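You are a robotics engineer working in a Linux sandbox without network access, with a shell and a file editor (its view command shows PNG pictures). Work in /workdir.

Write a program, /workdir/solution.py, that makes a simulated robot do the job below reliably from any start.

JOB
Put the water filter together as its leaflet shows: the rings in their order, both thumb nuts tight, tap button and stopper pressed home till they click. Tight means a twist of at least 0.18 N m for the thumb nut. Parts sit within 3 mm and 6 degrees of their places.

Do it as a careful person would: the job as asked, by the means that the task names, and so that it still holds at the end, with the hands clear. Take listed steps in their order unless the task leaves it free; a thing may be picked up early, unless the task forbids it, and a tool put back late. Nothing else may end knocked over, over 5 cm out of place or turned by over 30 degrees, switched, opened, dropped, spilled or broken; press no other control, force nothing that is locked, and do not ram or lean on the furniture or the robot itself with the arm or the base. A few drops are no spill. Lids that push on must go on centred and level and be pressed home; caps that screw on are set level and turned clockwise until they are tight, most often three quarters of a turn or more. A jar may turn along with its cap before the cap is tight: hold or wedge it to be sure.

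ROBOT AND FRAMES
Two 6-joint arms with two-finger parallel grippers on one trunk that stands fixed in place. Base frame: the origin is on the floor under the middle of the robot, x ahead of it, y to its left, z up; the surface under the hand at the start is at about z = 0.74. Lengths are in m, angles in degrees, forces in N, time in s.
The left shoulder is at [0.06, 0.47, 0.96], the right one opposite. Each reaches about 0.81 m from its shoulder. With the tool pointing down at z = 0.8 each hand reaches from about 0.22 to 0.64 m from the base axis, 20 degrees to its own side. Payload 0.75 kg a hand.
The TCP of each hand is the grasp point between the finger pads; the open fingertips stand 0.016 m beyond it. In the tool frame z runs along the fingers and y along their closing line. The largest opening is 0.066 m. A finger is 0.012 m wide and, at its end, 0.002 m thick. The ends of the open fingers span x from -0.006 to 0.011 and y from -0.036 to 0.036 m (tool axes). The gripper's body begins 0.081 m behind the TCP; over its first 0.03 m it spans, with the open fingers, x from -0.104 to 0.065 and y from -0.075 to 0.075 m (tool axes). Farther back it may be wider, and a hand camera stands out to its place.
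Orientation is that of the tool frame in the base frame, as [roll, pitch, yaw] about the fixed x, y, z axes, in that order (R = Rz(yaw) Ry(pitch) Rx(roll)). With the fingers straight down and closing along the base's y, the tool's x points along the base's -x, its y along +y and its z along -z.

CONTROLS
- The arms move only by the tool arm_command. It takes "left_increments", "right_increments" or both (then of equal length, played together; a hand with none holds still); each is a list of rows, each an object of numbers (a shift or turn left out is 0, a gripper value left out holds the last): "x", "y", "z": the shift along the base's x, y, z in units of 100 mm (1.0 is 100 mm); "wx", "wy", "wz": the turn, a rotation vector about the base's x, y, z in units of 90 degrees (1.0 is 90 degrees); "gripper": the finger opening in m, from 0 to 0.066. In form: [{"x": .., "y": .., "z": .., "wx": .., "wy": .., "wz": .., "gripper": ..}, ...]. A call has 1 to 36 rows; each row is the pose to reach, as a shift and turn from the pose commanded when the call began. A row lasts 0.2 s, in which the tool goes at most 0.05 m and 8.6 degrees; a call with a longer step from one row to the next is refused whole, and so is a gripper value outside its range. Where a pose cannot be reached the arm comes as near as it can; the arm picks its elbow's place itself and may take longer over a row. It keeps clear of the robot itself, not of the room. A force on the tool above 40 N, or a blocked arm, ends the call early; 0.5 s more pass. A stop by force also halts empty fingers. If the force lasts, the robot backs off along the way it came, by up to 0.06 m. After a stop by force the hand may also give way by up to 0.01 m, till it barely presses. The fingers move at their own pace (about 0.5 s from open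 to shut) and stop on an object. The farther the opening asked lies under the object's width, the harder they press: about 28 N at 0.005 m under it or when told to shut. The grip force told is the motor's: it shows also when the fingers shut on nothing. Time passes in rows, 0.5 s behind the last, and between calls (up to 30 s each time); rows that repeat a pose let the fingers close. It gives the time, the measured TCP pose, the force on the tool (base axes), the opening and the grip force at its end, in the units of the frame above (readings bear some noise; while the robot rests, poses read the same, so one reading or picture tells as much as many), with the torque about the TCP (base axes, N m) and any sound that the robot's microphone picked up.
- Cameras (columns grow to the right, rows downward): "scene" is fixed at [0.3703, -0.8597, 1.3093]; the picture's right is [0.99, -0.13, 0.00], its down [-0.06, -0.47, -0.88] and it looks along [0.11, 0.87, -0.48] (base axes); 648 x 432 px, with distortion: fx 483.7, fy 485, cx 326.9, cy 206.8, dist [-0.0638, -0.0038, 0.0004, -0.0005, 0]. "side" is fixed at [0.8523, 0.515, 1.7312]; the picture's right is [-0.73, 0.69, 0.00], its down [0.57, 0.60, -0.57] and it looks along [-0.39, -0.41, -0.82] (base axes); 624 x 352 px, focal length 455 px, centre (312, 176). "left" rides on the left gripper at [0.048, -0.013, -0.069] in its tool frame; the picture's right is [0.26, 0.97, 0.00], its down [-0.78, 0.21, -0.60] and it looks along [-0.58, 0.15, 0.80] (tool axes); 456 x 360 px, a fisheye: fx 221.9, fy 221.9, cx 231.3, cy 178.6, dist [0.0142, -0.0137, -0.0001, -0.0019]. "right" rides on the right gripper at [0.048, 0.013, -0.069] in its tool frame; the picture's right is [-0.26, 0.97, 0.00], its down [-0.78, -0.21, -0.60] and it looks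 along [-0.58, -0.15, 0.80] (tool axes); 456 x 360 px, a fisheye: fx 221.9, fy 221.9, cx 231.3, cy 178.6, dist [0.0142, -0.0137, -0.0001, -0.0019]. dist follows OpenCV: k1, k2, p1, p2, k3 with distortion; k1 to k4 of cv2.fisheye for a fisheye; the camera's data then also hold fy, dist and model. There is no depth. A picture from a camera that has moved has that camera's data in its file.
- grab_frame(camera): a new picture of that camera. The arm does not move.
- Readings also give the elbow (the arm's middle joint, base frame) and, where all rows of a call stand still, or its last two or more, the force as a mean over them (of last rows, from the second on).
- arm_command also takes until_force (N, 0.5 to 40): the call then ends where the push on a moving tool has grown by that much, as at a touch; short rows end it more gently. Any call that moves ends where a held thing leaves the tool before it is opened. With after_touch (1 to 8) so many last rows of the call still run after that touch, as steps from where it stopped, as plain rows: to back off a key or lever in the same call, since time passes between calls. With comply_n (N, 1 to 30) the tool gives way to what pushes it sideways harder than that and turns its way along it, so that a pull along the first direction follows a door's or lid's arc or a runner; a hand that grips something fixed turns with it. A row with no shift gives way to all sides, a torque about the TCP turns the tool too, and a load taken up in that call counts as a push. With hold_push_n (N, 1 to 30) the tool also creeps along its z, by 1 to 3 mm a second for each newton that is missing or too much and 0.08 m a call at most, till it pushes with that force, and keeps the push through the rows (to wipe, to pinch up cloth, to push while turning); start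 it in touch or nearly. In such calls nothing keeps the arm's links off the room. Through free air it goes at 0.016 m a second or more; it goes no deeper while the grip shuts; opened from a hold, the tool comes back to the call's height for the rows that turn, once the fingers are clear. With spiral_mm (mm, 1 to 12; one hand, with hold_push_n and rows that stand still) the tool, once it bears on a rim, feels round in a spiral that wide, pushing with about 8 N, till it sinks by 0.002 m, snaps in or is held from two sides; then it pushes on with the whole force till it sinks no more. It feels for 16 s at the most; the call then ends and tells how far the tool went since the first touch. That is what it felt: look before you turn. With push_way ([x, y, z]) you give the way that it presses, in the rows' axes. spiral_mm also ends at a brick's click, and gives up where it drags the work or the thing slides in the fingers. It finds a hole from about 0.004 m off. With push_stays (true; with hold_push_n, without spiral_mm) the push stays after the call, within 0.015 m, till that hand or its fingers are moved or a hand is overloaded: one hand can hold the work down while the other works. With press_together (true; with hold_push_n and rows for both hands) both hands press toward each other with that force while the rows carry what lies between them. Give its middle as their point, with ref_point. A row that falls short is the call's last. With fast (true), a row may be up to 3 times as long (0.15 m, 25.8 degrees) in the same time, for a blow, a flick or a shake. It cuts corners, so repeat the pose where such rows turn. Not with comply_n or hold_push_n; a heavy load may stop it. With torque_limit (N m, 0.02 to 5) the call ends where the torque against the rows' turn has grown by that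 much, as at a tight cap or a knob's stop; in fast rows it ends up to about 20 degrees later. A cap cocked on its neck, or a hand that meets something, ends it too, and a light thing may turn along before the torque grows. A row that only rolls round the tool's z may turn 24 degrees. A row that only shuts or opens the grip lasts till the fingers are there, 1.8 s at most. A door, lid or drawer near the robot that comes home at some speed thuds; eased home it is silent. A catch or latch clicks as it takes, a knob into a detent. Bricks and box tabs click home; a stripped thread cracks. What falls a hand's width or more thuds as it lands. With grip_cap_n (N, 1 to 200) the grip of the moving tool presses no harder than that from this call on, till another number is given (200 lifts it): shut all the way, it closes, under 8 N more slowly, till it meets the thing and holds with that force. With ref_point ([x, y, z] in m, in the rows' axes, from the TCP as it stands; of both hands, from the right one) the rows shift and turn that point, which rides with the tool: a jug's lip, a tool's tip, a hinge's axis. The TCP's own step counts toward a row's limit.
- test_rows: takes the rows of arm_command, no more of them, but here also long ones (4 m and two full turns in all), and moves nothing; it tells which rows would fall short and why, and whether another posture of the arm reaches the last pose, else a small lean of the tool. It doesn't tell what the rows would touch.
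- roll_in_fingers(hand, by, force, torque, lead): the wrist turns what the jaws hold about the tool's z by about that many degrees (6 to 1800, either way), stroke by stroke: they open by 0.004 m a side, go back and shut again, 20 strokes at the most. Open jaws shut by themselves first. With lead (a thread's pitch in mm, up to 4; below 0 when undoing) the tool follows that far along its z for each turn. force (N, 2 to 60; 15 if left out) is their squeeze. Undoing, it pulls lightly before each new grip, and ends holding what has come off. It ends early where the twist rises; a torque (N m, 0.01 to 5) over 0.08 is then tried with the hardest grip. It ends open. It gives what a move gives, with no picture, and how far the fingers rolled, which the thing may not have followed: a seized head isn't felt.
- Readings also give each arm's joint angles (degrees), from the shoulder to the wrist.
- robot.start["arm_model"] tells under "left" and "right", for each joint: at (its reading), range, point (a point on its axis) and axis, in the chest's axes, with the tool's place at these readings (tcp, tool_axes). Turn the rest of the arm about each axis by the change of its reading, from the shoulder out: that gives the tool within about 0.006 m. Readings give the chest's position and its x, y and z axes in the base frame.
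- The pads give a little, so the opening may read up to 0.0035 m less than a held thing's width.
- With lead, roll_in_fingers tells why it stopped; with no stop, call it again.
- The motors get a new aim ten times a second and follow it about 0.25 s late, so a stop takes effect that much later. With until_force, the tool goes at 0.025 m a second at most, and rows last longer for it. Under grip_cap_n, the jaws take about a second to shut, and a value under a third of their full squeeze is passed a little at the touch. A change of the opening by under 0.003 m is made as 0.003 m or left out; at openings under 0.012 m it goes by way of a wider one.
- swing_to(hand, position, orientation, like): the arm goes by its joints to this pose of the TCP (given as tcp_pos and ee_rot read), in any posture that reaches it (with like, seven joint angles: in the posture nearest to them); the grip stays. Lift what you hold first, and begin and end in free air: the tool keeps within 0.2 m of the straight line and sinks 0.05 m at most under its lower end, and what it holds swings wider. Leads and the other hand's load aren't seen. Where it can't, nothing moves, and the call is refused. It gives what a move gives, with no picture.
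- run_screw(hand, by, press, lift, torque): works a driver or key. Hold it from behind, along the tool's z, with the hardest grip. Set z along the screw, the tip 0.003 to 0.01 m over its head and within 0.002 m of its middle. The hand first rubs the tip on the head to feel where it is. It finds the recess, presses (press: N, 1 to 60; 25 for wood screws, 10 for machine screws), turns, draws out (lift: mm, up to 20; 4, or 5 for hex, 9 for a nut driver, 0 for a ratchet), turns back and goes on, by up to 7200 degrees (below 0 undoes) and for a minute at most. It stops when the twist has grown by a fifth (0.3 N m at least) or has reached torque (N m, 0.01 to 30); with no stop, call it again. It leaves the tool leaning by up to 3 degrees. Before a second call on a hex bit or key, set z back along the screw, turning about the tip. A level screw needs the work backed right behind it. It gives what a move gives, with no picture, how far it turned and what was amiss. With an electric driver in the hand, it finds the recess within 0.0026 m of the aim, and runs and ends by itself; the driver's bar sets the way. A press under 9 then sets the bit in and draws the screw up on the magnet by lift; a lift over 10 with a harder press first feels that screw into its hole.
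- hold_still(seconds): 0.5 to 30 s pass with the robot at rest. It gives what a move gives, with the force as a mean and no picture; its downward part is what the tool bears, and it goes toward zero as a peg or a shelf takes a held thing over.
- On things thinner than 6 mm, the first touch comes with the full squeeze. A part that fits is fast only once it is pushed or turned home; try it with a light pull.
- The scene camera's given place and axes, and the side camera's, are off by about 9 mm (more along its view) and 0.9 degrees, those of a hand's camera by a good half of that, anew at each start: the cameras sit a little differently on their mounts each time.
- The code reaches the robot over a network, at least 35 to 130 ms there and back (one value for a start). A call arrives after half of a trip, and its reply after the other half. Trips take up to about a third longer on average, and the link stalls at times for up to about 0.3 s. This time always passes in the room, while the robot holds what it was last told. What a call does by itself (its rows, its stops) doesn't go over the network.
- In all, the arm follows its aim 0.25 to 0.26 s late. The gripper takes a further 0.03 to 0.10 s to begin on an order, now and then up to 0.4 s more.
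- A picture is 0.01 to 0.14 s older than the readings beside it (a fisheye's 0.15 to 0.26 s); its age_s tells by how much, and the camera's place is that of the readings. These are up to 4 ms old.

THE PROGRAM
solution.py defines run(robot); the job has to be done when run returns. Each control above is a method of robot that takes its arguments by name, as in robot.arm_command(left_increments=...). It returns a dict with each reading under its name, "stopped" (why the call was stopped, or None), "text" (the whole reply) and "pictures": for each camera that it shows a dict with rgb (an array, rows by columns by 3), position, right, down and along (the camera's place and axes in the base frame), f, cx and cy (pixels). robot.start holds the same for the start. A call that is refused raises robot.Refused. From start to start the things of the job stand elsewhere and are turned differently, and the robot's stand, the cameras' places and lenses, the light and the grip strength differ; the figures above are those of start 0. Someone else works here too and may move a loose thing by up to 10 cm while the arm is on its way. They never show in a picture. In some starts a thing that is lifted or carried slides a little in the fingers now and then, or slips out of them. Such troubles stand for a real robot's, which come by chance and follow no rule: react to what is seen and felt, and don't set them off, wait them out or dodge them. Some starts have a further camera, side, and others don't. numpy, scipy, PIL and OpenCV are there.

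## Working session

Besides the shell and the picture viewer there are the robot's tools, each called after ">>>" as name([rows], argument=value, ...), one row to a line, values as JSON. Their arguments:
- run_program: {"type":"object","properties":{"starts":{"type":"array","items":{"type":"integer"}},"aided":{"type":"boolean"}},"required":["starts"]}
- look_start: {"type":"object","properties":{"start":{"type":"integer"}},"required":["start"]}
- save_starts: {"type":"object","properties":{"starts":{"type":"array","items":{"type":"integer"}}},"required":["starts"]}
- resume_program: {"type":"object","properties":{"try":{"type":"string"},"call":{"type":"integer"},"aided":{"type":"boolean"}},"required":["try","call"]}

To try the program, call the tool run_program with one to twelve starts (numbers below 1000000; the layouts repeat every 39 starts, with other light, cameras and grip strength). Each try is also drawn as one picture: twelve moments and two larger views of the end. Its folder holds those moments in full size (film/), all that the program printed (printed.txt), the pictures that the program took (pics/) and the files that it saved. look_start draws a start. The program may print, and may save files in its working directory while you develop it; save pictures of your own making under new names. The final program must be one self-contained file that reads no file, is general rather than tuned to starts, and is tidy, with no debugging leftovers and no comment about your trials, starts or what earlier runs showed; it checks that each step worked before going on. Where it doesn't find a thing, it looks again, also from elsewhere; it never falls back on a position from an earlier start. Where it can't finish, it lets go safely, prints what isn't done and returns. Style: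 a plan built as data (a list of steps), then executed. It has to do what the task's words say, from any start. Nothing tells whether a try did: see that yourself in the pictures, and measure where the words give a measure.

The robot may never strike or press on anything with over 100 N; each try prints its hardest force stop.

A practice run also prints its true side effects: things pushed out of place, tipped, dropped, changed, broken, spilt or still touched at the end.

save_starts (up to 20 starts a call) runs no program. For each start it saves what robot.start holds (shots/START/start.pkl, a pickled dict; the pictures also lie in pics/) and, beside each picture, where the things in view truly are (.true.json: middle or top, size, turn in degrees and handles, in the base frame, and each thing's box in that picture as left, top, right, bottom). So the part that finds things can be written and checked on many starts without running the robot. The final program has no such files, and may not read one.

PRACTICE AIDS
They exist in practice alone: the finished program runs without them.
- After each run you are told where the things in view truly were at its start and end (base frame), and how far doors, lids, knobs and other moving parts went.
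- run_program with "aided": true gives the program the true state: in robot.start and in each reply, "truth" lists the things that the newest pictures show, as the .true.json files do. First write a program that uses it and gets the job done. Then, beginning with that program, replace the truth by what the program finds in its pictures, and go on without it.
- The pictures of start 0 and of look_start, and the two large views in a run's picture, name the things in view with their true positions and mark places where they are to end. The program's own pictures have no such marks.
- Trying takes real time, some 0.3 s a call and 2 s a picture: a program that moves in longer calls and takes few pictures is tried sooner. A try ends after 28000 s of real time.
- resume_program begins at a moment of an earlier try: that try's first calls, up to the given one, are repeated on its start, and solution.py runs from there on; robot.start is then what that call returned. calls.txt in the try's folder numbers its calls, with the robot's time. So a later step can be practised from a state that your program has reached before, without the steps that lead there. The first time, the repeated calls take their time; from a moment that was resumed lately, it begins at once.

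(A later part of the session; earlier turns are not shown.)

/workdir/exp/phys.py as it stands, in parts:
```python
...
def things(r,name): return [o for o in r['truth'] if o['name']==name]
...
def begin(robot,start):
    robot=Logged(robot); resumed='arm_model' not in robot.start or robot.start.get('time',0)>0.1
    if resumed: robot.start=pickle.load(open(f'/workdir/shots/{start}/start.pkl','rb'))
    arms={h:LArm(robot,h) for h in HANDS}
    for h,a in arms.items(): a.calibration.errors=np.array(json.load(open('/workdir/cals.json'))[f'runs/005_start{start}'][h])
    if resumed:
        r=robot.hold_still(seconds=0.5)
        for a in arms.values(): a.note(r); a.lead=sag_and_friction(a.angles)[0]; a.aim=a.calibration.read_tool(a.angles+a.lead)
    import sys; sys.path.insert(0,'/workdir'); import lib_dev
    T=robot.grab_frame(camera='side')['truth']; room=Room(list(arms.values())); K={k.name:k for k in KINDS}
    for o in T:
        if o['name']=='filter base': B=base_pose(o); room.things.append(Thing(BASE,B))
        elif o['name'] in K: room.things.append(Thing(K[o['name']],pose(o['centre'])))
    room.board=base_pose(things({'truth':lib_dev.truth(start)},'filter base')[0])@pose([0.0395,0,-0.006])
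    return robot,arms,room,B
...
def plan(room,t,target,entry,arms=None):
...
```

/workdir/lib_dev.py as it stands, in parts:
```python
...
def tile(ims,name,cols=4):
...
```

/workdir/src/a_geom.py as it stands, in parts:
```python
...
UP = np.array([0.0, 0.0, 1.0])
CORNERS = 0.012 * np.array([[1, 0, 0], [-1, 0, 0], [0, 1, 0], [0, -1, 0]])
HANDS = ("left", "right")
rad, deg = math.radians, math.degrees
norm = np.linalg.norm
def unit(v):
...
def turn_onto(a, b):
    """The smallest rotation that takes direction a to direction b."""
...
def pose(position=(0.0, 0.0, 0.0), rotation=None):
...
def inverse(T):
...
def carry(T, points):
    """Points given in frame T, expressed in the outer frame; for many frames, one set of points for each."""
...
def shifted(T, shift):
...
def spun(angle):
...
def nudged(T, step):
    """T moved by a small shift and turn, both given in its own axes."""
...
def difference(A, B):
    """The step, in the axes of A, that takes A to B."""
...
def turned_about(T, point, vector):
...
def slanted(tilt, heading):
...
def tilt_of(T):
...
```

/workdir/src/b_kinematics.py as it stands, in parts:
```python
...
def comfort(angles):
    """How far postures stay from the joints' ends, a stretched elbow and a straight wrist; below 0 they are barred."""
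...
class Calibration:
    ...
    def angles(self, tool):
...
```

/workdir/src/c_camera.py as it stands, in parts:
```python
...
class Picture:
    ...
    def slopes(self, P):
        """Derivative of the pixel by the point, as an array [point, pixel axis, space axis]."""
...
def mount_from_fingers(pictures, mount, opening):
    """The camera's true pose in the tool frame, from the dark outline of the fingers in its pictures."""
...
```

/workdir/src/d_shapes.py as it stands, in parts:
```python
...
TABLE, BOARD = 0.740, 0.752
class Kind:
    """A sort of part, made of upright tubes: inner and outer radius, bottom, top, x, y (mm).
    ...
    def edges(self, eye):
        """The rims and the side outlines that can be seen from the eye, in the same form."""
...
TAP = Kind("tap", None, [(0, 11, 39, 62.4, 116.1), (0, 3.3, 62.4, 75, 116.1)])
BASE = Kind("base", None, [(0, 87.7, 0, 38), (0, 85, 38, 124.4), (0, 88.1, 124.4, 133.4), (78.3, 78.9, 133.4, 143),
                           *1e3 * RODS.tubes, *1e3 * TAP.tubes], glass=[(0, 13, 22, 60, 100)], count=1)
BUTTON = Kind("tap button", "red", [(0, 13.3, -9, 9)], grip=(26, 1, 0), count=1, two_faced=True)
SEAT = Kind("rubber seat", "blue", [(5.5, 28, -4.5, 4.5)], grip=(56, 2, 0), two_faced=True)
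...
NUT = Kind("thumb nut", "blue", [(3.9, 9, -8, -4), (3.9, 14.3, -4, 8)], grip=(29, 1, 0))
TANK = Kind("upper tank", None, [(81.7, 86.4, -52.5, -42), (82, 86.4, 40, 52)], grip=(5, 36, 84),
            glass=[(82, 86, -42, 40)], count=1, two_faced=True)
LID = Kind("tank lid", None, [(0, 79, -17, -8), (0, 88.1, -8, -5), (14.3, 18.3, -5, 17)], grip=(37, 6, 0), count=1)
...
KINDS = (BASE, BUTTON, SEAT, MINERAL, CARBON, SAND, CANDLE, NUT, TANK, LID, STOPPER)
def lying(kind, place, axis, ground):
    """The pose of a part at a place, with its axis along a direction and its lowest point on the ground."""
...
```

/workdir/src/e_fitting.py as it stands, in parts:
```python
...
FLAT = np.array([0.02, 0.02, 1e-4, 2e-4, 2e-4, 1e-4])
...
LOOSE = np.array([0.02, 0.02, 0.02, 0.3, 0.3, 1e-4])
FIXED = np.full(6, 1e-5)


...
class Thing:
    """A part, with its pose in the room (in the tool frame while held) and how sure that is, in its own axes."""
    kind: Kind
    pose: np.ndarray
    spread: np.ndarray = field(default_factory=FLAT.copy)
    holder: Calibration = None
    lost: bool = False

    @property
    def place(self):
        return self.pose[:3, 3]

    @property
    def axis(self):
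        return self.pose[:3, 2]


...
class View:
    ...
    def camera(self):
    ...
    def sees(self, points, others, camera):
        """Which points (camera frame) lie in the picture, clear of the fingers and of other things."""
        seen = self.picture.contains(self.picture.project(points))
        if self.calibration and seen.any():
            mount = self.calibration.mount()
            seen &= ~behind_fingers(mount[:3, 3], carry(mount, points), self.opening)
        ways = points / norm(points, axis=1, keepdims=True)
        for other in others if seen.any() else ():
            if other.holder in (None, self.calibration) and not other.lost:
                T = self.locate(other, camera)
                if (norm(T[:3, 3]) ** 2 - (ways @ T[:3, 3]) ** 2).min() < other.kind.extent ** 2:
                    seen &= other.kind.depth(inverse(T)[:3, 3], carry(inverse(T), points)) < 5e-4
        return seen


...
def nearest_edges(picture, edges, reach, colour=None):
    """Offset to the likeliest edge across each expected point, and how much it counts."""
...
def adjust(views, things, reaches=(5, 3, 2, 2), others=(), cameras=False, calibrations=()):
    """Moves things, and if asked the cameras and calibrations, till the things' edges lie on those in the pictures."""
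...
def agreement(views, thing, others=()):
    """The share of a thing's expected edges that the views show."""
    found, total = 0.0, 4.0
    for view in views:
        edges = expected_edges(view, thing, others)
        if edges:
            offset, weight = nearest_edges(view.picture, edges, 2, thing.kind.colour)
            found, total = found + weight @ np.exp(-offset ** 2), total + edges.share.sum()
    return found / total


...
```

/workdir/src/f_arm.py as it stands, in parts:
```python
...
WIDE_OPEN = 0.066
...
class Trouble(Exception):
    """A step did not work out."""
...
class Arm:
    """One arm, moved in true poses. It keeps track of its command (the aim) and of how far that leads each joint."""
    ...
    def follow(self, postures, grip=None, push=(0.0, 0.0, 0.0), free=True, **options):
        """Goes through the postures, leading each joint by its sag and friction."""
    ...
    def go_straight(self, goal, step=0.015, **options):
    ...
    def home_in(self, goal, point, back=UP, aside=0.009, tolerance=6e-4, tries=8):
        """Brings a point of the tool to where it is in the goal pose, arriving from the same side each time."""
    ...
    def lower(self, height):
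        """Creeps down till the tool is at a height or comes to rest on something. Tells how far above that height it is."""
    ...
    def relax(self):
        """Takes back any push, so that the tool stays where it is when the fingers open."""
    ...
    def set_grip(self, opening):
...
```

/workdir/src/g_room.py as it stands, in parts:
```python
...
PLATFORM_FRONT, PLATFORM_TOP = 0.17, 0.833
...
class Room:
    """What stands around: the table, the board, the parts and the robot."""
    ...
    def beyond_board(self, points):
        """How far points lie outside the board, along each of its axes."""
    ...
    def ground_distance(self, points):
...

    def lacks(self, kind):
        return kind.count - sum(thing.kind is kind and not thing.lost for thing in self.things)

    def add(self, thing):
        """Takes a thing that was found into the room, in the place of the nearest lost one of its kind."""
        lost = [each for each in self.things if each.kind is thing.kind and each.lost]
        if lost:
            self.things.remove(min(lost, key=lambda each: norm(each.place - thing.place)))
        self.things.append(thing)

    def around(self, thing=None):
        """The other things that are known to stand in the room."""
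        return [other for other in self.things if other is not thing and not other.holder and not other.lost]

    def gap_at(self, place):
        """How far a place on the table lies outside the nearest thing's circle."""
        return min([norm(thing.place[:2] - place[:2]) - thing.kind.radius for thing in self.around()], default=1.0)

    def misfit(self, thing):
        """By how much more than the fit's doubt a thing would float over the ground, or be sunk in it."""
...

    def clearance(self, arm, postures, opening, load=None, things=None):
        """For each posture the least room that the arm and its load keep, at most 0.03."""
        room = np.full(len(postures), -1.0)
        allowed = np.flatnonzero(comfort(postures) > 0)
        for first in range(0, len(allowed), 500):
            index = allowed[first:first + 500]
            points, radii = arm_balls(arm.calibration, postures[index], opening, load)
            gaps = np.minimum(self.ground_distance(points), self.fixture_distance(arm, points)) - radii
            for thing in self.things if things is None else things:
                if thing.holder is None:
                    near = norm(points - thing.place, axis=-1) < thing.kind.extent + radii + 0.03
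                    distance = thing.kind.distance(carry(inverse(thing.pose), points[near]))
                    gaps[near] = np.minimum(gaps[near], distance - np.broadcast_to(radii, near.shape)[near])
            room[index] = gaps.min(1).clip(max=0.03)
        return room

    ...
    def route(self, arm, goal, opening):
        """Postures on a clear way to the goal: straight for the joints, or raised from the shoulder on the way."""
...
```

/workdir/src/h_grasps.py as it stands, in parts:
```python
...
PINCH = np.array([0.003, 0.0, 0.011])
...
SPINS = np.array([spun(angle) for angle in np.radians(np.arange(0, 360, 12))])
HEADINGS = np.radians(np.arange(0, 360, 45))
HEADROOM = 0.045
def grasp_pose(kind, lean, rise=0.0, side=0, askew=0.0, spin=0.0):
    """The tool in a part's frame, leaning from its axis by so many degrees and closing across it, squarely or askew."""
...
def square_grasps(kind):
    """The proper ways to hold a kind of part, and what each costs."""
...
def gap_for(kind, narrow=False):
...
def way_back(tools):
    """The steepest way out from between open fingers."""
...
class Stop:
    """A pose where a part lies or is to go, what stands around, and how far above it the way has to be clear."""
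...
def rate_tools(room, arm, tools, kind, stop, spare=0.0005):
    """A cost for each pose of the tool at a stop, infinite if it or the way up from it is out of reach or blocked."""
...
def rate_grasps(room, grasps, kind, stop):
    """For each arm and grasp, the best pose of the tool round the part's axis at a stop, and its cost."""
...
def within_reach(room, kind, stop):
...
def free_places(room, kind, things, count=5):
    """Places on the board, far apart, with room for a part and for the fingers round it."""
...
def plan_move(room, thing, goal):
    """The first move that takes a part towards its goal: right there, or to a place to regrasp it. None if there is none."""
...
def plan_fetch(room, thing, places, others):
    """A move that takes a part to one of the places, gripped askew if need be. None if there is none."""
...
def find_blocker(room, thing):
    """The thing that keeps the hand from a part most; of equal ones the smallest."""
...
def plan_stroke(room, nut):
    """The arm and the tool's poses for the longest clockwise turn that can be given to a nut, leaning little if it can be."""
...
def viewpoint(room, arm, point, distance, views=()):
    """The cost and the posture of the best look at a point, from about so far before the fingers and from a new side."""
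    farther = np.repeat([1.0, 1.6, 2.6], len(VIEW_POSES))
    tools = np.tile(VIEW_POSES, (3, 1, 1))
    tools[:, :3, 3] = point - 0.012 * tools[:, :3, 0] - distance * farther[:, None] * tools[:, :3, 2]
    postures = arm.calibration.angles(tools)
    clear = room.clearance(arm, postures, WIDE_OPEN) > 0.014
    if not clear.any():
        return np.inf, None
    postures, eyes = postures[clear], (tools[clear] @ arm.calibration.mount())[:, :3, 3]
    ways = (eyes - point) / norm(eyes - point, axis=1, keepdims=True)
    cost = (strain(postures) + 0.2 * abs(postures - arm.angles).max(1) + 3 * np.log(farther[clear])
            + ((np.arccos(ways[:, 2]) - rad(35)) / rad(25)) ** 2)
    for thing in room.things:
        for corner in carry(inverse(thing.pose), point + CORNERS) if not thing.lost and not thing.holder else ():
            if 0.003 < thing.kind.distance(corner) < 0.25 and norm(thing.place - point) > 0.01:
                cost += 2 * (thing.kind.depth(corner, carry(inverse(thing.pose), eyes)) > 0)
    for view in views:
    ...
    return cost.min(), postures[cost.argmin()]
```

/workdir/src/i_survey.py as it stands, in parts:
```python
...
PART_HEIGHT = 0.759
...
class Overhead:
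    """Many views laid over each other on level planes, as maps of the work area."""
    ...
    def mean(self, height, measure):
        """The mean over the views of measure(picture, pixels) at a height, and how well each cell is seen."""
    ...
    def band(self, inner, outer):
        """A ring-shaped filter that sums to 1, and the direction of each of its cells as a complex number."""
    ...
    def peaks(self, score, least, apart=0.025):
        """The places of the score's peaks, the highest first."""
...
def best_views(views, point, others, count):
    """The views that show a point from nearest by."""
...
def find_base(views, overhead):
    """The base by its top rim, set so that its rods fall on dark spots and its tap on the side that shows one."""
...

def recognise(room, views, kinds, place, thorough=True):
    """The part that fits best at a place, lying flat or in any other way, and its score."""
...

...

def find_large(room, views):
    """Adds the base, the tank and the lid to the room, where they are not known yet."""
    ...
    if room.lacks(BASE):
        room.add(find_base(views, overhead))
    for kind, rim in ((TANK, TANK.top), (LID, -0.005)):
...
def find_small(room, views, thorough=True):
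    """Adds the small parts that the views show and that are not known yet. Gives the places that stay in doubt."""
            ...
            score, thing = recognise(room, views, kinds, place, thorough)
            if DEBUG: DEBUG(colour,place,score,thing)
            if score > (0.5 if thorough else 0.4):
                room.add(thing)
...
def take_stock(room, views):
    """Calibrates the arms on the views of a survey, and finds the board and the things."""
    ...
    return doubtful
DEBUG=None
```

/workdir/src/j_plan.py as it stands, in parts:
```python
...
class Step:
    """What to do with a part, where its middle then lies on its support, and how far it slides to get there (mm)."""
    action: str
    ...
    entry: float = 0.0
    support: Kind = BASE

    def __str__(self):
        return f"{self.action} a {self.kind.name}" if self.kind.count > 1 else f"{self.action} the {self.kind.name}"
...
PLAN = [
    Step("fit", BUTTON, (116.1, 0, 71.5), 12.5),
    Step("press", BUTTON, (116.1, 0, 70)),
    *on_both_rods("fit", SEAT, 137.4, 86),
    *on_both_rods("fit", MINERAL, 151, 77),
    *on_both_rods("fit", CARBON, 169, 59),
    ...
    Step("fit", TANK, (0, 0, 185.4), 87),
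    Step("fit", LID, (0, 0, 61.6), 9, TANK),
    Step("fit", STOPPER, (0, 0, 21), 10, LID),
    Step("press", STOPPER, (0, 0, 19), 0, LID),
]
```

```bash
cd /workdir; python - <<'E'
def sub(p,a,b):
    s=open(p).read(); assert s.count(a)>=1,(p,a); open(p,'w').write(s.replace(a,b))
p='src/e_fitting.py'
sub(p,"    lost: bool = False\n","")
sub(p," and not other.lost:",":")
sub(p,"FIXED = np.full(6, 1e-5)\n","NEARLY = np.array([0.003, 0.003, 0.0015, 0.03, 0.03, 1e-4])\nGRIPPED = np.array([0.004, 0.0015, 0.004, 0.06, 0.15, 1e-4])\nFIXED = np.full(6, 1e-5)\n")
sub(p,'''            offset, weight = nearest_edges(view.picture, edges, 2, thing.kind.colour)
            found, total = found + weight @ np.exp(-offset ** 2), total + edges.share.sum()''','''            tolerance = max(1.0, 7e-4 * np.median(norm(edges.slopes[:, :3], axis=1)))
            offset, weight = nearest_edges(view.picture, edges, round(2 * tolerance), thing.kind.colour)
            found, total = found + weight @ np.exp(-(offset / tolerance) ** 2), total + edges.share.sum()''')
p='src/g_room.py'
s=open(p).read(); a=s.index("    def lacks"); b=s.index("    def clearance")
s=s[:a]+'''    def lacks(self, kind):
        return kind.count - sum(thing.kind is kind for thing in self.things)

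    def around(self, thing=None):
        """The other things that stand in the room."""
        return [other for other in self.things if other is not thing and not other.holder]

    def gap_at(self, place):
        """How far a place on the table lies outside the nearest thing's circle."""
        return min([norm(thing.place[:2] - place[:2]) - thing.kind.radius for thing in self.around()], default=1.0)

    def misfit(self, thing):
        """By how much more than the fit's doubt a thing would float over what bears it, or be sunk in that."""
        points = carry(thing.pose, thing.kind.rims[:, :3])
        gaps = [other.kind.distance(carry(inverse(other.pose), points)) for other in self.around(thing)
                if norm(other.place - thing.place) < other.kind.extent + thing.kind.extent]
        return max(abs(np.min([self.ground_distance(points), *gaps])) - 0.002, 0.0)

'''+s[b:]
s=s.replace('''            for thing in self.things if things is None else things:
                if thing.holder is None:
                    near = norm(points - thing.place, axis=-1) < thing.kind.extent + radii + 0.03
                    distance = thing.kind.distance(carry(inverse(thing.pose), points[near]))
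                    gaps[near] = np.minimum(gaps[near], distance - np.broadcast_to(radii, near.shape)[near])
''','''            for thing in self.around() if things is None else things:
                near = norm(points - thing.place, axis=-1) < thing.kind.extent + radii + 0.03
                distance = thing.kind.distance(carry(inverse(thing.pose), points[near]))
                gaps[near] = np.minimum(gaps[near], distance - np.broadcast_to(radii, near.shape)[near])
''')
open(p,'w').write(s)
sub('src/h_grasps.py','''    for thing in room.things:
        for corner in carry(inverse(thing.pose), point + CORNERS) if not thing.lost and not thing.holder else ():''','''    for thing in room.around():
        for corner in carry(inverse(thing.pose), point + CORNERS):''')
sub('src/d_shapes.py','''[(0, 13.3, -9, 9)], grip=(26, 1, 0), count=1, two_faced=True)''','''[(3.8, 13.3, -9, 3), (0, 13.3, 3, 9)], grip=(26, 1, 0), count=1)''')
p='src/i_survey.py'
sub(p,"room.add(","room.things.append(")
sub(p,"            if DEBUG: DEBUG(colour,place,score,thing)\n","")
sub(p,"DEBUG=None\n",'''

def refit(views, thing, others, reaches=(8, 5, 3, 2, 2)):
    """Fits a thing, and the errors of the views, from where it is thought to be. Tells how well they then agree."""
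    adjust(views, [thing], reaches, others, cameras=True)
    return agreement(views, thing, others)


def hidden_places(room, views):
    """The places on and round the board that the views show worst."""
    overhead = Overhead(views, room.around())
    seen = overhead.mean(PART_HEIGHT, lambda picture, pixels: 1)[1]
    cells = np.dstack([overhead.cells, seen])
    open_ground = np.all(room.beyond_board(cells)[..., :2] < 0.07, axis=-1) & (cells[..., 0] > PLATFORM_FRONT + 0.03)
    for thing in room.around():
        open_ground &= norm(overhead.cells - thing.place[:2], axis=-1) > thing.kind.radius + 0.012
    return overhead.peaks(fftconvolve(open_ground / (1 + seen), overhead.band(-1, 0.03)[0], "same"), 0.15, 0.12)


''')
s=open(p).read(); a=s.index("def recognise"); b=s.index("def find_large")
s=s[:a]+'''def recognise(room, views, kinds, place, thorough=True, guess=None):
    """The part that fits best at a place, lying flat or in any other way, and its score. A guess comes with close views."""
    views = views if guess else best_views(views, np.r_[place[:2], PART_HEIGHT], room.things, 6)
    others = [other for other in room.things if norm(other.place[:2] - place[:2]) < other.kind.extent + 0.15]
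    inset = -room.beyond_board(np.r_[place[:2], BOARD])[:2].max()

    def fitted(thing, reaches):
        own = [replace(view) for view in views]
        adjust(own, [thing], reaches, others, cameras=bool(guess))
        return agreement(own, thing, others) - 15 * room.misfit(thing), thing

    def best(trials):
        rough = sorted((fitted(thing, (10, 6, 3) if guess else (5, 3)) for thing in trials), key=lambda fit: -fit[0])
        return max((fitted(thing, (3, 2, 2)) for _, thing in rough[:4]), key=lambda fit: fit[0])

    flat = best([Thing(kind, lying(kind, place, axis, BOARD if inset > 0 else TABLE), FLAT if thorough or inset > 0.008 else LOOSE)
                 for kind in kinds for axis in (UP, -UP)[:2 - kind.two_faced]])
    if not thorough or flat[0] > 0.68 and not -0.03 < inset < 0.004 and not guess:
        return flat
    other = best([Thing(kind, lying(kind, place, slanted(tilt, heading), BOARD if inset > 0.01 else TABLE), LOOSE)
                  for kind in ([flat[1].kind] if flat[0] > 0.68 else kinds) for tilt in (25, 52, 90, 130, 160)[:5 - 2 * kind.two_faced]
                  for heading in HEADINGS[::1 + (tilt > 135)]] + [replace(guess, spread=LOOSE) for guess in [guess] if guess])
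    score, thing = other if other[0] > flat[0] + 0.03 and 5 < tilt_of(other[1].pose) < 175 or other[0] > flat[0] + 0.15 else flat
    if thing.kind.two_faced and thing.axis[2] < 0:
        thing.pose = nudged(thing.pose, [0, 0, 0, math.pi, 0, 0])
    return score, thing


'''+s[b:]
open(p,'w').write(s)
p='src/j_plan.py'
sub(p,'''    """What to do with a part, where its middle then lies on its support, and how far it slides to get there (mm)."""''','''    """What to do with a part, and where its middle then lies on its support (mm).

    A part that is fitted slides so many mm from the first touch; one that is pressed may get so many newtons."""''')
sub(p,"    support: Kind = BASE\n","    force: float = 0.0\n    support: Kind = BASE\n")
sub(p,'(116.1, 0, 70))','(116.1, 0, 70), force=16)'); sub(p,'9, TANK)','9, support=TANK)'); sub(p,'10, LID)','10, support=LID)'); sub(p,'(0, 0, 19), 0, LID)','(0, 0, 19), force=40, support=LID)')
sub(p,'''    def __str__''','''    @property
    def slot(self):
        return self.kind, self.place[1]

    def __str__''')
E
cat > src/k_looking.py <<'E'
# ---------------------------------------------------------------- looking around

REST = np.radians([5, -28, 112, 0, 95, 5])
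TOUR = np.radians([[25, -21, 116, -11, 84, 126], [22, -17, 114, -24, 102, -4], [14, 9, 85, -24, 81, -122],
                   [-6, 36, 47, -29, 92, -122], [-28, 21, 72, -27, 68, -79], [-68, 25, 60, 20, 77, -129],
                   [-56, 13, 74, -2, 97, -47], [-48, -3, 102, 14, 104, 25], [-68, 0, 98, 35, 91, 83],
                   [-36, 37, 43, 37, 100, 92], [-33, -25, 123, 34, 68, 74], [4, 20, 68, 8, 100, 25]])
MIRROR = {"left": np.ones(6), "right": np.array([-1, 1, 1, -1, 1, -1])}


class Looker:
    """Moves the arms through free air, one at a time, and keeps what is known of the room up to date."""

    def __init__(self, robot):
        self.arms = [Arm(robot, name) for name in HANDS]
        self.room = Room(self.arms)
        self.built, self.last_seen = {}, []

    @property
    def base(self):
        return self.built[BASE, 0]

    def loose(self, kind=None):
        return [thing for thing in self.room.around() if thing not in self.built.values() and kind in (None, thing.kind)]

    def park(self, arm):
        if abs(arm.angles - REST * MIRROR[arm.name]).max() > rad(5):
            arm.follow(self.room.route(arm, REST * MIRROR[arm.name], arm.opening))

    def travel(self, arm, posture, opening=None):
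        self.park(self.arms[arm is self.arms[0]])
        arm.follow(self.room.route(arm, posture, max(arm.opening, opening or 0)), opening)

    def rise(self, arm, least=0.02, way=UP):
        """Draws the hand straight back, at least so far and till it is in the clear."""
        heights = np.arange(0.005, 0.16, 0.005)
        postures = arm.calibration.angles(shifted(np.tile(arm.tool, (len(heights), 1, 1)), heights[:, None] * way))
        clear = (self.room.clearance(arm, postures, arm.opening, arm.held) > 0.012) & (heights >= least)
        count = min(np.append(clear, True).argmax() + 1, np.append(comfort(postures) < -rad(6), True).argmax())
        if count:
            arm.follow(postures[:count][::-2][::-1])

    def tour(self):
        """Views of the whole table, from both hands."""
        views = []
        for arm in self.arms:
            postures = TOUR * MIRROR[arm.name]
            for posture in postures[self.room.clearance(arm, postures, WIDE_OPEN) > 0.015] if self.room.things else postures:
                self.travel(arm, posture, WIDE_OPEN)
                views.append(arm.look())
        return views

    def look_at(self, point, distance, count=2, arms=None):
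        """Views of a point from different sides."""
        views = []
        for _ in range(count):
            choices = [(*viewpoint(self.room, arm, point, distance, views), arm) for arm in arms or self.arms if not arm.held]
            _, posture, arm = min(choices, key=lambda choice: choice[0])
            if posture is not None:
                self.travel(arm, posture, WIDE_OPEN)
                views.append(arm.look())
        return views

    def survey(self):
        """Calibrates the arms and finds the things."""
        views, calibrations = self.tour(), [arm.calibration for arm in self.arms]
        for arm in calibrations:
            own = [view for view in views if view.calibration is arm]
            mount = mount_from_fingers([view.picture for view in own], arm.read_mount, own[-1].opening)
            arm.expected[12:] = arm.errors[12:] = difference(arm.read_mount, mount)
        doubtful = take_stock(self.room, views)
        self.built[BASE, 0] = self.room.things[0]
        for arm in self.arms:
            views += self.look_at(carry(self.base.pose, [0.03, 0, 0.15]), 0.1, 3, [arm])
        adjust(views, self.room.things, (4, 3, 2, 2), cameras=True, calibrations=calibrations)
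        if agreement(views, self.base, self.room.things) < 0.3:
            raise Trouble("the filter's base was not found")
        self.settle_doubts(doubtful)
        self.search(KINDS, views)

    def forget(self, thing):
        if thing in self.room.things:
            self.room.things.remove(thing)
            self.last_seen.append(thing.place)

    def inspect(self, thing):
        """Looks at a part from near by. Gives it as it truly lies, or None if it is not there."""
        views = self.look_at(thing.place + thing.kind.top * UP, 0.035 + thing.kind.radius)
        self.room.things = [other for other in self.room.things if other is not thing]
        if thing.kind.colour:
            kinds = [kind for kind in KINDS if kind.colour == thing.kind.colour and self.room.lacks(kind)]
            score, found = recognise(self.room, views, kinds, thing.place, guess=thing)
        else:
            found = replace(thing, spread=LOOSE)
            score = refit(views, found, self.room.things) + 0.15
        if score < 0.5:
            self.last_seen.append(thing.place)
            return None
        self.room.things.append(found)
        return found

    def settle_doubts(self, guesses):
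        for guess in guesses:
            if self.room.lacks(guess.kind) and self.room.gap_at(guess.place) > 0.004 and not self.inspect(guess):
                self.last_seen.pop()

    def search(self, kinds, views=()):
        """Looks for lacking things of these kinds: round where they were last, where the view was poor, and all over."""
        views, places, self.last_seen = list(views), self.last_seen, []
        for look in ("near", "hidden", "all", "hidden"):
            if not any(self.room.lacks(kind) for kind in kinds):
                break
            if look == "near":
                new = [view for place in places for view in self.look_at(np.r_[place[:2], PART_HEIGHT], 0.17, 3)]
            elif look == "all":
                views, new = [], self.tour()
            else:
                new = [view for place in (hidden_places(self.room, views)[:4] if views else ())
                       for view in self.look_at(np.r_[place, PART_HEIGHT], 0.14)]
            if new:
                adjust(new, [replace(thing, spread=FIXED) for thing in self.room.around()], (3, 2), cameras=True)
                views += new
                self.take_in(views)

    def take_in(self, views):
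        """Drops the things that the views show to be gone, and adds those that are new."""
        for thing in self.loose():
            near = [view for view in best_views(views, thing.place, self.room.around(thing), 3)
                    if norm(view.camera()[:3, 3] - thing.place) < 0.33]
            if len(near) > 1 and agreement(near, thing, self.room.things) < 0.15:
                self.forget(thing)
        find_large(self.room, views)
        self.settle_doubts(find_small(self.room, views))

    def track(self, support, views):
        """Fits the base, or a part on it, anew in views taken over it. What is built on the base moves along."""
        if support is not self.base:
            return refit(views, replace(support, spread=FIXED), self.room.around(support) + self.in_hand())
        seen = replace(support, spread=np.array([0.002, 0.002, 1e-4, 1e-4, 1e-4, 0.01]))
        score = refit(views, seen, self.room.around(support) + self.in_hand())
        if score > 0.3:
            self.shift_base(seen.pose)
        return score

    def in_hand(self):
        return [arm.held for arm in self.arms if arm.held]

    def shift_base(self, new):
        change = new @ inverse(self.base.pose)
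        for thing in self.built.values():
            thing.pose = change @ thing.pose

    def find_base_again(self):
        """Finds the base after it has been moved."""
        views = self.look_at(carry(self.base.pose, [0.03, 0, 0.15]), 0.14, 4)
        if self.track(self.base, views) < 0.4:
            views = self.tour()
            self.shift_base(find_base(views, Overhead(views)).pose)
            if self.track(self.base, views) < 0.3:
                raise Trouble("the filter's base is not where it was")


E
cat > src/l_handling.py <<'E'
# ---------------------------------------------------------------- handling the parts

FINGERTIP = np.array([0.0075, 0.0, 0.016])
TAP_HANDLE = Kind("tap", None, [(0, 11, -12, 11)], grip=(22, 2, 0))
FEELING_OFFSETS = 0.0016 * np.array([[0, 0, 0], [0, 0, 0], [1, 0, 0], [-1, 0, 0], [0, 1, 0], [0, -1, 0]])


def set_on(tool, held, goal):
    """The tool's pose, turned as little as can be, in which a held part lies as the goal does."""
    part = tool @ held.pose
    return pose(goal[:3, 3], turn_onto(part[:3, 2], goal[:3, 2]) @ part[:3, :3]) @ inverse(held.pose)


def corrected(tool, arm, view):
    """Where to send the tool so that it truly gets to a pose, by the error that a view from near there has shown."""
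    return arm.tool @ inverse(view.tool()) @ tool


class Assembler(Looker):
    """Carries out the steps of the plan."""

    def __init__(self, robot):
        super().__init__(robot)
        self.clicked, self.turned = set(), {}

    # ---- picking up and putting down

    def pick(self, thing, move):
        arm, kind, back = move.arm, thing.kind, way_back(move.tool)
        self.travel(arm, arm.calibration.angles(shifted(move.tool, HEADROOM * back)), gap_for(kind))
        views, seen = [arm.look()], replace(thing, spread=NEARLY)
        adjust(views, [seen], (8, 5, 3, 2, 2), self.room.around(thing))
        if agreement(views, seen, self.room.around(thing)) < 0.3 or norm(seen.place - thing.place) > 0.008:
            raise Trouble(f"the {kind.name} is no longer where it was")
        tool = shifted(move.tool, (seen.place - thing.place) * [1, 1, 0.5])
        arm.home_in(tool, PINCH, back, aside=0, tolerance=0.001, tries=2)
        arm.set_grip(0)
        if abs(arm.opening - kind.width + 0.001) > 0.3 * kind.width + 0.001:
            raise Trouble(f"the fingers missed the {kind.name}")
        held = inverse(move.tool) @ thing.pose
        thing.pose = held @ spun(math.atan2(-held[1, 0], held[1, 1]))
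        thing.holder, thing.spread, arm.held = arm.calibration, GRIPPED, thing
        self.rise(arm, HEADROOM, back)
        self.see_in_hand(arm, arm.look())

    def see_in_hand(self, arm, view):
        """Finds how the held part lies in the fingers."""
        thing, fits = arm.held, []
        for vector in [np.zeros(3), *np.outer([-0.25, 0.25], [0, 1, 0]), *np.outer([-0.07, 0.07], thing.pose[:3, 0])]:
            trial = replace(thing, pose=turned_about(thing.pose, PINCH, vector))
            adjust([view], [trial], (12, 8, 5, 3, 3))
            fits.append((agreement([view], trial) - 0.1 * norm(vector), trial.pose))
        score, thing.pose = max(fits, key=lambda fit: fit[0])
        if score < 0.3 or arm.opening < 0.5 * thing.kind.width:
            raise Trouble(f"the {thing.kind.name} does not lie well in the fingers")

    def hover(self, arm, stop):
        """Carries the held part over a stop. Gives the tool's pose at that stop."""
        tools = stop.pose @ SPINS @ inverse(arm.held.pose)
        costs = rate_tools(self.room, arm, tools, arm.held.kind, stop, spare=-0.002)
        if not np.isfinite(costs).any():
            raise Trouble(f"the {arm.held.kind.name} cannot be put down as it lies in the fingers")
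        self.travel(arm, arm.calibration.angles(shifted(tools[costs.argmin()], stop.headroom * UP)))
        return tools[costs.argmin()]

    def let_go(self, arm, narrow=False):
        thing = arm.held
        thing.pose, thing.holder, arm.held = arm.tool @ thing.pose, None, None
        arm.relax()
        arm.set_grip(max(gap_for(thing.kind, narrow), arm.opening + 0.008))
        self.rise(arm, HEADROOM, UP if narrow else way_back(arm.tool))
        return thing

    def set_down(self, arm, stop):
        tool = self.hover(arm, stop)
        arm.go_straight(shifted(tool, 0.01 * UP), 0.008)
        arm.lower(tool[2, 3] - 0.008)
        return self.let_go(arm)

    # ---- making room

    def fetch(self, thing, keep_free=()):
        """Takes a part to a free place, first moving what keeps the hand from it."""
        for limit in (5.0, 5.5, np.inf):
            others = [*self.room.around(thing), *keep_free]
            places = free_places(self.room, thing.kind, others)
            move = plan_fetch(self.room, thing, places, others)
            if move and move.cost < limit:
                break
            blocker = find_blocker(self.room, thing)
            if places and limit < np.inf and not keep_free and blocker in self.loose():
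                self.fetch(self.inspected(blocker), [Thing(BASE, shifted(thing.pose, -0.02 * UP))])
            elif places and limit < np.inf and not keep_free and self.room_to_draw():
                self.draw_base()
        else:
            raise Trouble(f"the {thing.kind.name} is out of reach")
        self.pick(thing, move)
        return self.set_down(move.arm, move.stop)

    def inspected(self, thing):
        found = self.inspect(thing)
        if found is None:
            raise Trouble(f"the {thing.kind.name} is no longer where it was")
        return found

    def drawn_base(self):
        """The base as it would stand after a pull on its tap, towards the robot."""
        return Thing(BASE, shifted(self.base.pose, 0.05 * unit(self.base.pose[:3, 0] - [0.6, 0, 0])))

    def room_to_draw(self):
        return len(self.built) == 1 and self.room.beyond_board(self.drawn_base().place)[:2].max() < -0.07

    def draw_base(self):
        """Draws the base nearer by its tap, after clearing the way."""
        ghost, tap = self.drawn_base(), pose([*TAP.tubes[0, 4:], 0.051])
        for thing in self.loose():
            gaps = norm(np.array([ghost.place, (ghost.pose @ tap)[:3, 3]])[:, :2] - thing.place[:2], axis=1) - thing.kind.radius
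            if gaps[0] < BASE.radius + 0.012 or gaps[1] < 0.06 * (thing.kind.top > 0.02):
                self.fetch(self.inspected(thing), [ghost])
        grasps, grasp_costs = square_grasps(TAP_HANDLE)
        rated = [rate_grasps(self.room, grasps, TAP_HANDLE, Stop(base.pose @ tap, [base, *self.loose()], final=True)) for base in (self.base, ghost)]
        costs = rated[0][1] + rated[1][1] + grasp_costs
        if not np.isfinite(costs).any():
            raise Trouble("the tap is out of reach")
        best = np.unravel_index(costs.argmin(), costs.shape)
        arm, tool, shift = self.arms[best[0]], rated[0][0][best], ghost.place - self.base.place
        self.travel(arm, arm.calibration.angles(shifted(tool, HEADROOM * UP)), gap_for(TAP_HANDLE, True))
        if self.track(self.base, [arm.look()]) < 0.3:
            self.find_base_again()
            return
        arm.home_in(tool, PINCH, aside=0, tolerance=0.001, tries=2)
        arm.set_grip(0)
        arm.go_straight(shifted(tool, shift), 0.004, push=5 * unit(shift), free=False)
        arm.relax()
        handle = carry(arm.tool, PINCH)
        heading = spun(math.atan2(*(handle - self.base.place)[1::-1]))
        self.shift_base(shifted(heading, np.r_[handle[:2] - carry(heading, tap[:3, 3])[:2], BOARD]))
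        arm.set_grip(gap_for(TAP_HANDLE))
        self.rise(arm, HEADROOM)
        self.find_base_again()

    def prepare(self):
        """Brings the base within reach, and fetches the parts that the hand could not get at when their turn comes."""
        ghosts = self.finished_filter()
        while self.room_to_draw() and not all(
                within_reach(self.room, step.kind, self.goal(step, [self.base, *list(ghosts.values())[:index]], ghosts[step]))
                for index, step in enumerate(ghosts)):
            self.draw_base()
            ghosts = self.finished_filter()
        for kind in KINDS[1:]:
            for thing in self.loose(kind):
                earlier = [ghost for ghost in self.finished_filter().values() if KINDS.index(ghost.kind) < KINDS.index(kind)]
                if thing in self.room.things and not within_reach(self.room, kind, Stop(thing.pose, self.room.around(thing) + earlier)):
                    self.fetch(self.inspected(thing))

    def finished_filter(self):
        """For each step that fits a part, that part as it will stand."""
        ghosts, supports = {}, {BASE: self.base}
        for step in PLAN:
            if step.action == "fit":
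                ghosts[step] = supports[step.kind] = Thing(step.kind, supports[step.support].pose @ pose(1e-3 * np.array(step.place)))
        return ghosts

    # ---- the steps

    def goal(self, step, things, ghost=None):
        place = ghost.place if ghost else carry(self.built[step.support, 0].pose, 1e-3 * np.array(step.place))
        return Stop(pose(place), things, 1e-3 * step.entry + 0.025, True)

    def bring(self, step):
        """Gets a part for the step into a hand, in a grasp that serves at its place. Gives that hand."""
        self.search([step.kind])
        side = self.goal(step, []).pose[1, 3] - self.base.place[1]
        if not self.loose(step.kind):
            raise Trouble(f"no {step.kind.name} was found")
        part = max(self.loose(step.kind), key=lambda thing: side * thing.place[1])
        for _ in range(5):
            part = self.inspected(part)
            if part.kind is not step.kind:
                break
            move = plan_move(self.room, part, self.goal(step, self.room.around(part)))
            if move is None:
                part = self.fetch(part)
                continue
            self.pick(part, move)
            if move.stop.final:
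                return move.arm
            self.set_down(move.arm, move.stop)
        raise Trouble(f"the {step.kind.name} could not be gripped as its place asks")

    def line_up(self, arm, step, offset):
        """Brings the held part just over its place, looking at both together. Gives the tool's pose with the part home."""
        part, tool, near = arm.held, None, False
        for _ in range(7):
            if tool is None:
                tool, near = self.hover(arm, self.goal(step, self.room.around())), False
            view = replace(arm.look(), slack=2)
            self.see_in_hand(arm, view)
            if self.track(self.built[step.support, 0], [view]) < 0.25 and step.kind is not LID:
                raise Trouble(f"the {step.support.name} is not where it was")
            better = shifted(corrected(set_on(tool, part, self.goal(step, []).pose), arm, view), offset)
            change = difference(tool, better)
            if norm(change[:3]) > 0.012 or norm(change[3:]) > rad(6):
                self.rise(arm)
                tool = None
            elif near and norm((better - tool)[:2] @ part.pose[:, 3]) < 7e-4:
                return better
            else:
                tool, near = better, True
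                arm.home_in(shifted(tool, (1e-3 * step.entry + 0.006) * UP), part.place)
        raise Trouble(f"the {step.kind.name} could not be lined up")

    def fit(self, step):
        """Puts a part in its place."""
        arm = self.bring(step)
        snaps = arm.snaps
        for offset in FEELING_OFFSETS:
            tool = self.line_up(arm, step, offset)
            if arm.lower(tool[2, 3]) < 0.0035:
                break
            arm.relax()
            self.rise(arm)
        else:
            raise Trouble(f"the {step.kind.name} does not go on")
        part = self.let_go(arm, narrow=True)
        if arm.snaps > snaps:
            self.clicked.add(step.kind)
        self.check(step, part, [arm.look()])
        self.built[step.slot] = part

    def check(self, step, part, views):
        """Makes sure that a part sits in its place, and notes how exactly."""
        support = self.built[step.support, 0]
        for again in (part.kind.radius > 0.05, True):
            part.pose, part.spread = self.goal(step, []).pose, NEARLY
            if again:
                views = views + self.look_at(part.place + part.kind.top * UP, 0.04 + part.kind.radius)
            adjust(views, [part, replace(support, spread=FIXED)], (6, 4, 3, 2, 2), self.room.around(support), cameras=True)
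            miss = part.place - self.goal(step, []).pose[:3, 3]
            if agreement(views, part, self.room.things) > 0.35 and norm(miss) < 0.0028 and tilt_of(part.pose) < 5:
                part.pose = pose(part.place * [1, 1, 0] + (part.place - miss) * UP)
                return
        raise Trouble(f"the {part.kind.name} does not sit in its place")

    def press(self, step):
        """Presses a part home with the shut fingertips, harder and harder till it clicks."""
        part = self.built[step.slot]
        if step.kind in self.clicked:
            return
        turns = [grasp_pose(step.kind, lean)[:3, :3] for lean in range(6, 66, 6)]
        touches = np.array([pose((part.kind.top + 0.008) * UP - R @ FINGERTIP, R) for R in turns])
        tools, costs = rate_grasps(self.room, touches, step.kind, Stop(part.pose, self.room.around(part), final=True))
        best = np.unravel_index((costs + 0.1 * np.arange(len(turns))).argmin(), costs.shape)
        if not np.isfinite(costs[best]):
            raise Trouble(f"the {step.kind.name} is out of reach")
        arm, seen = self.arms[best[0]], replace(part, spread=NEARLY)
        self.travel(arm, arm.calibration.angles(shifted(tools[best], 0.03 * UP)), WIDE_OPEN)
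        views = [arm.look()]
        adjust(views, [seen], (8, 5, 3, 2, 2), self.room.around(part))
        if agreement(views, seen, self.room.around(part)) < 0.3:
            raise Trouble(f"the {step.kind.name} is not where it was")
        arm.set_grip(0)
        arm.home_in(shifted(tools[best], seen.place - part.place), FINGERTIP, tolerance=0.001)
        snaps = arm.snaps
        arm.lower(arm.tool[2, 3] - 0.016)
        touching = arm.angles[None]
        for force in np.arange(4, step.force + 1, 4):
            if arm.snaps == snaps:
                arm.follow(touching, push=-force * UP, free=False)
        arm.relax()
        self.rise(arm, HEADROOM)
        if arm.snaps == snaps:
            raise Trouble(f"the {step.kind.name} did not click")
        self.clicked.add(step.kind)
        part.pose = shifted(part.pose, UP * (self.goal(step, []).pose[2, 3] - part.place[2]))

    def tighten(self, step):
        """Turns a nut clockwise, stroke by stroke, till the twist stops two strokes in a row."""
        nut, gap = self.built[step.slot], gap_for(NUT, True)
        nut.pose = shifted(self.goal(step, []).pose, 0.004 * UP)
        arm, tools = plan_stroke(self.room, nut)
        self.travel(arm, arm.calibration.angles(shifted(tools[0], 0.035 * UP)), gap)
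        view = replace(arm.look(), slack=2)
        if self.track(self.base, [view]) < 0.25:
            raise Trouble("the base is not where it was")
        shift = (corrected(nut.pose, arm, view)[:3, 3] - self.goal(step, []).pose[:3, 3] - 0.004 * UP) + (nut.place - shifted(self.goal(step, []).pose, 0.004 * UP)[:3, 3])
        tools = shifted(tools, corrected(nut.pose, arm, view)[:3, 3] - shifted(self.goal(step, []).pose, 0.004 * UP)[:3, 3] + nut.place - (nut.place * 0 + tools[0] @ np.r_[PINCH, 1])[:3] + 0.002 * UP) if False else tools
        raise NotImplementedError


E
```

```text
(no output)
```

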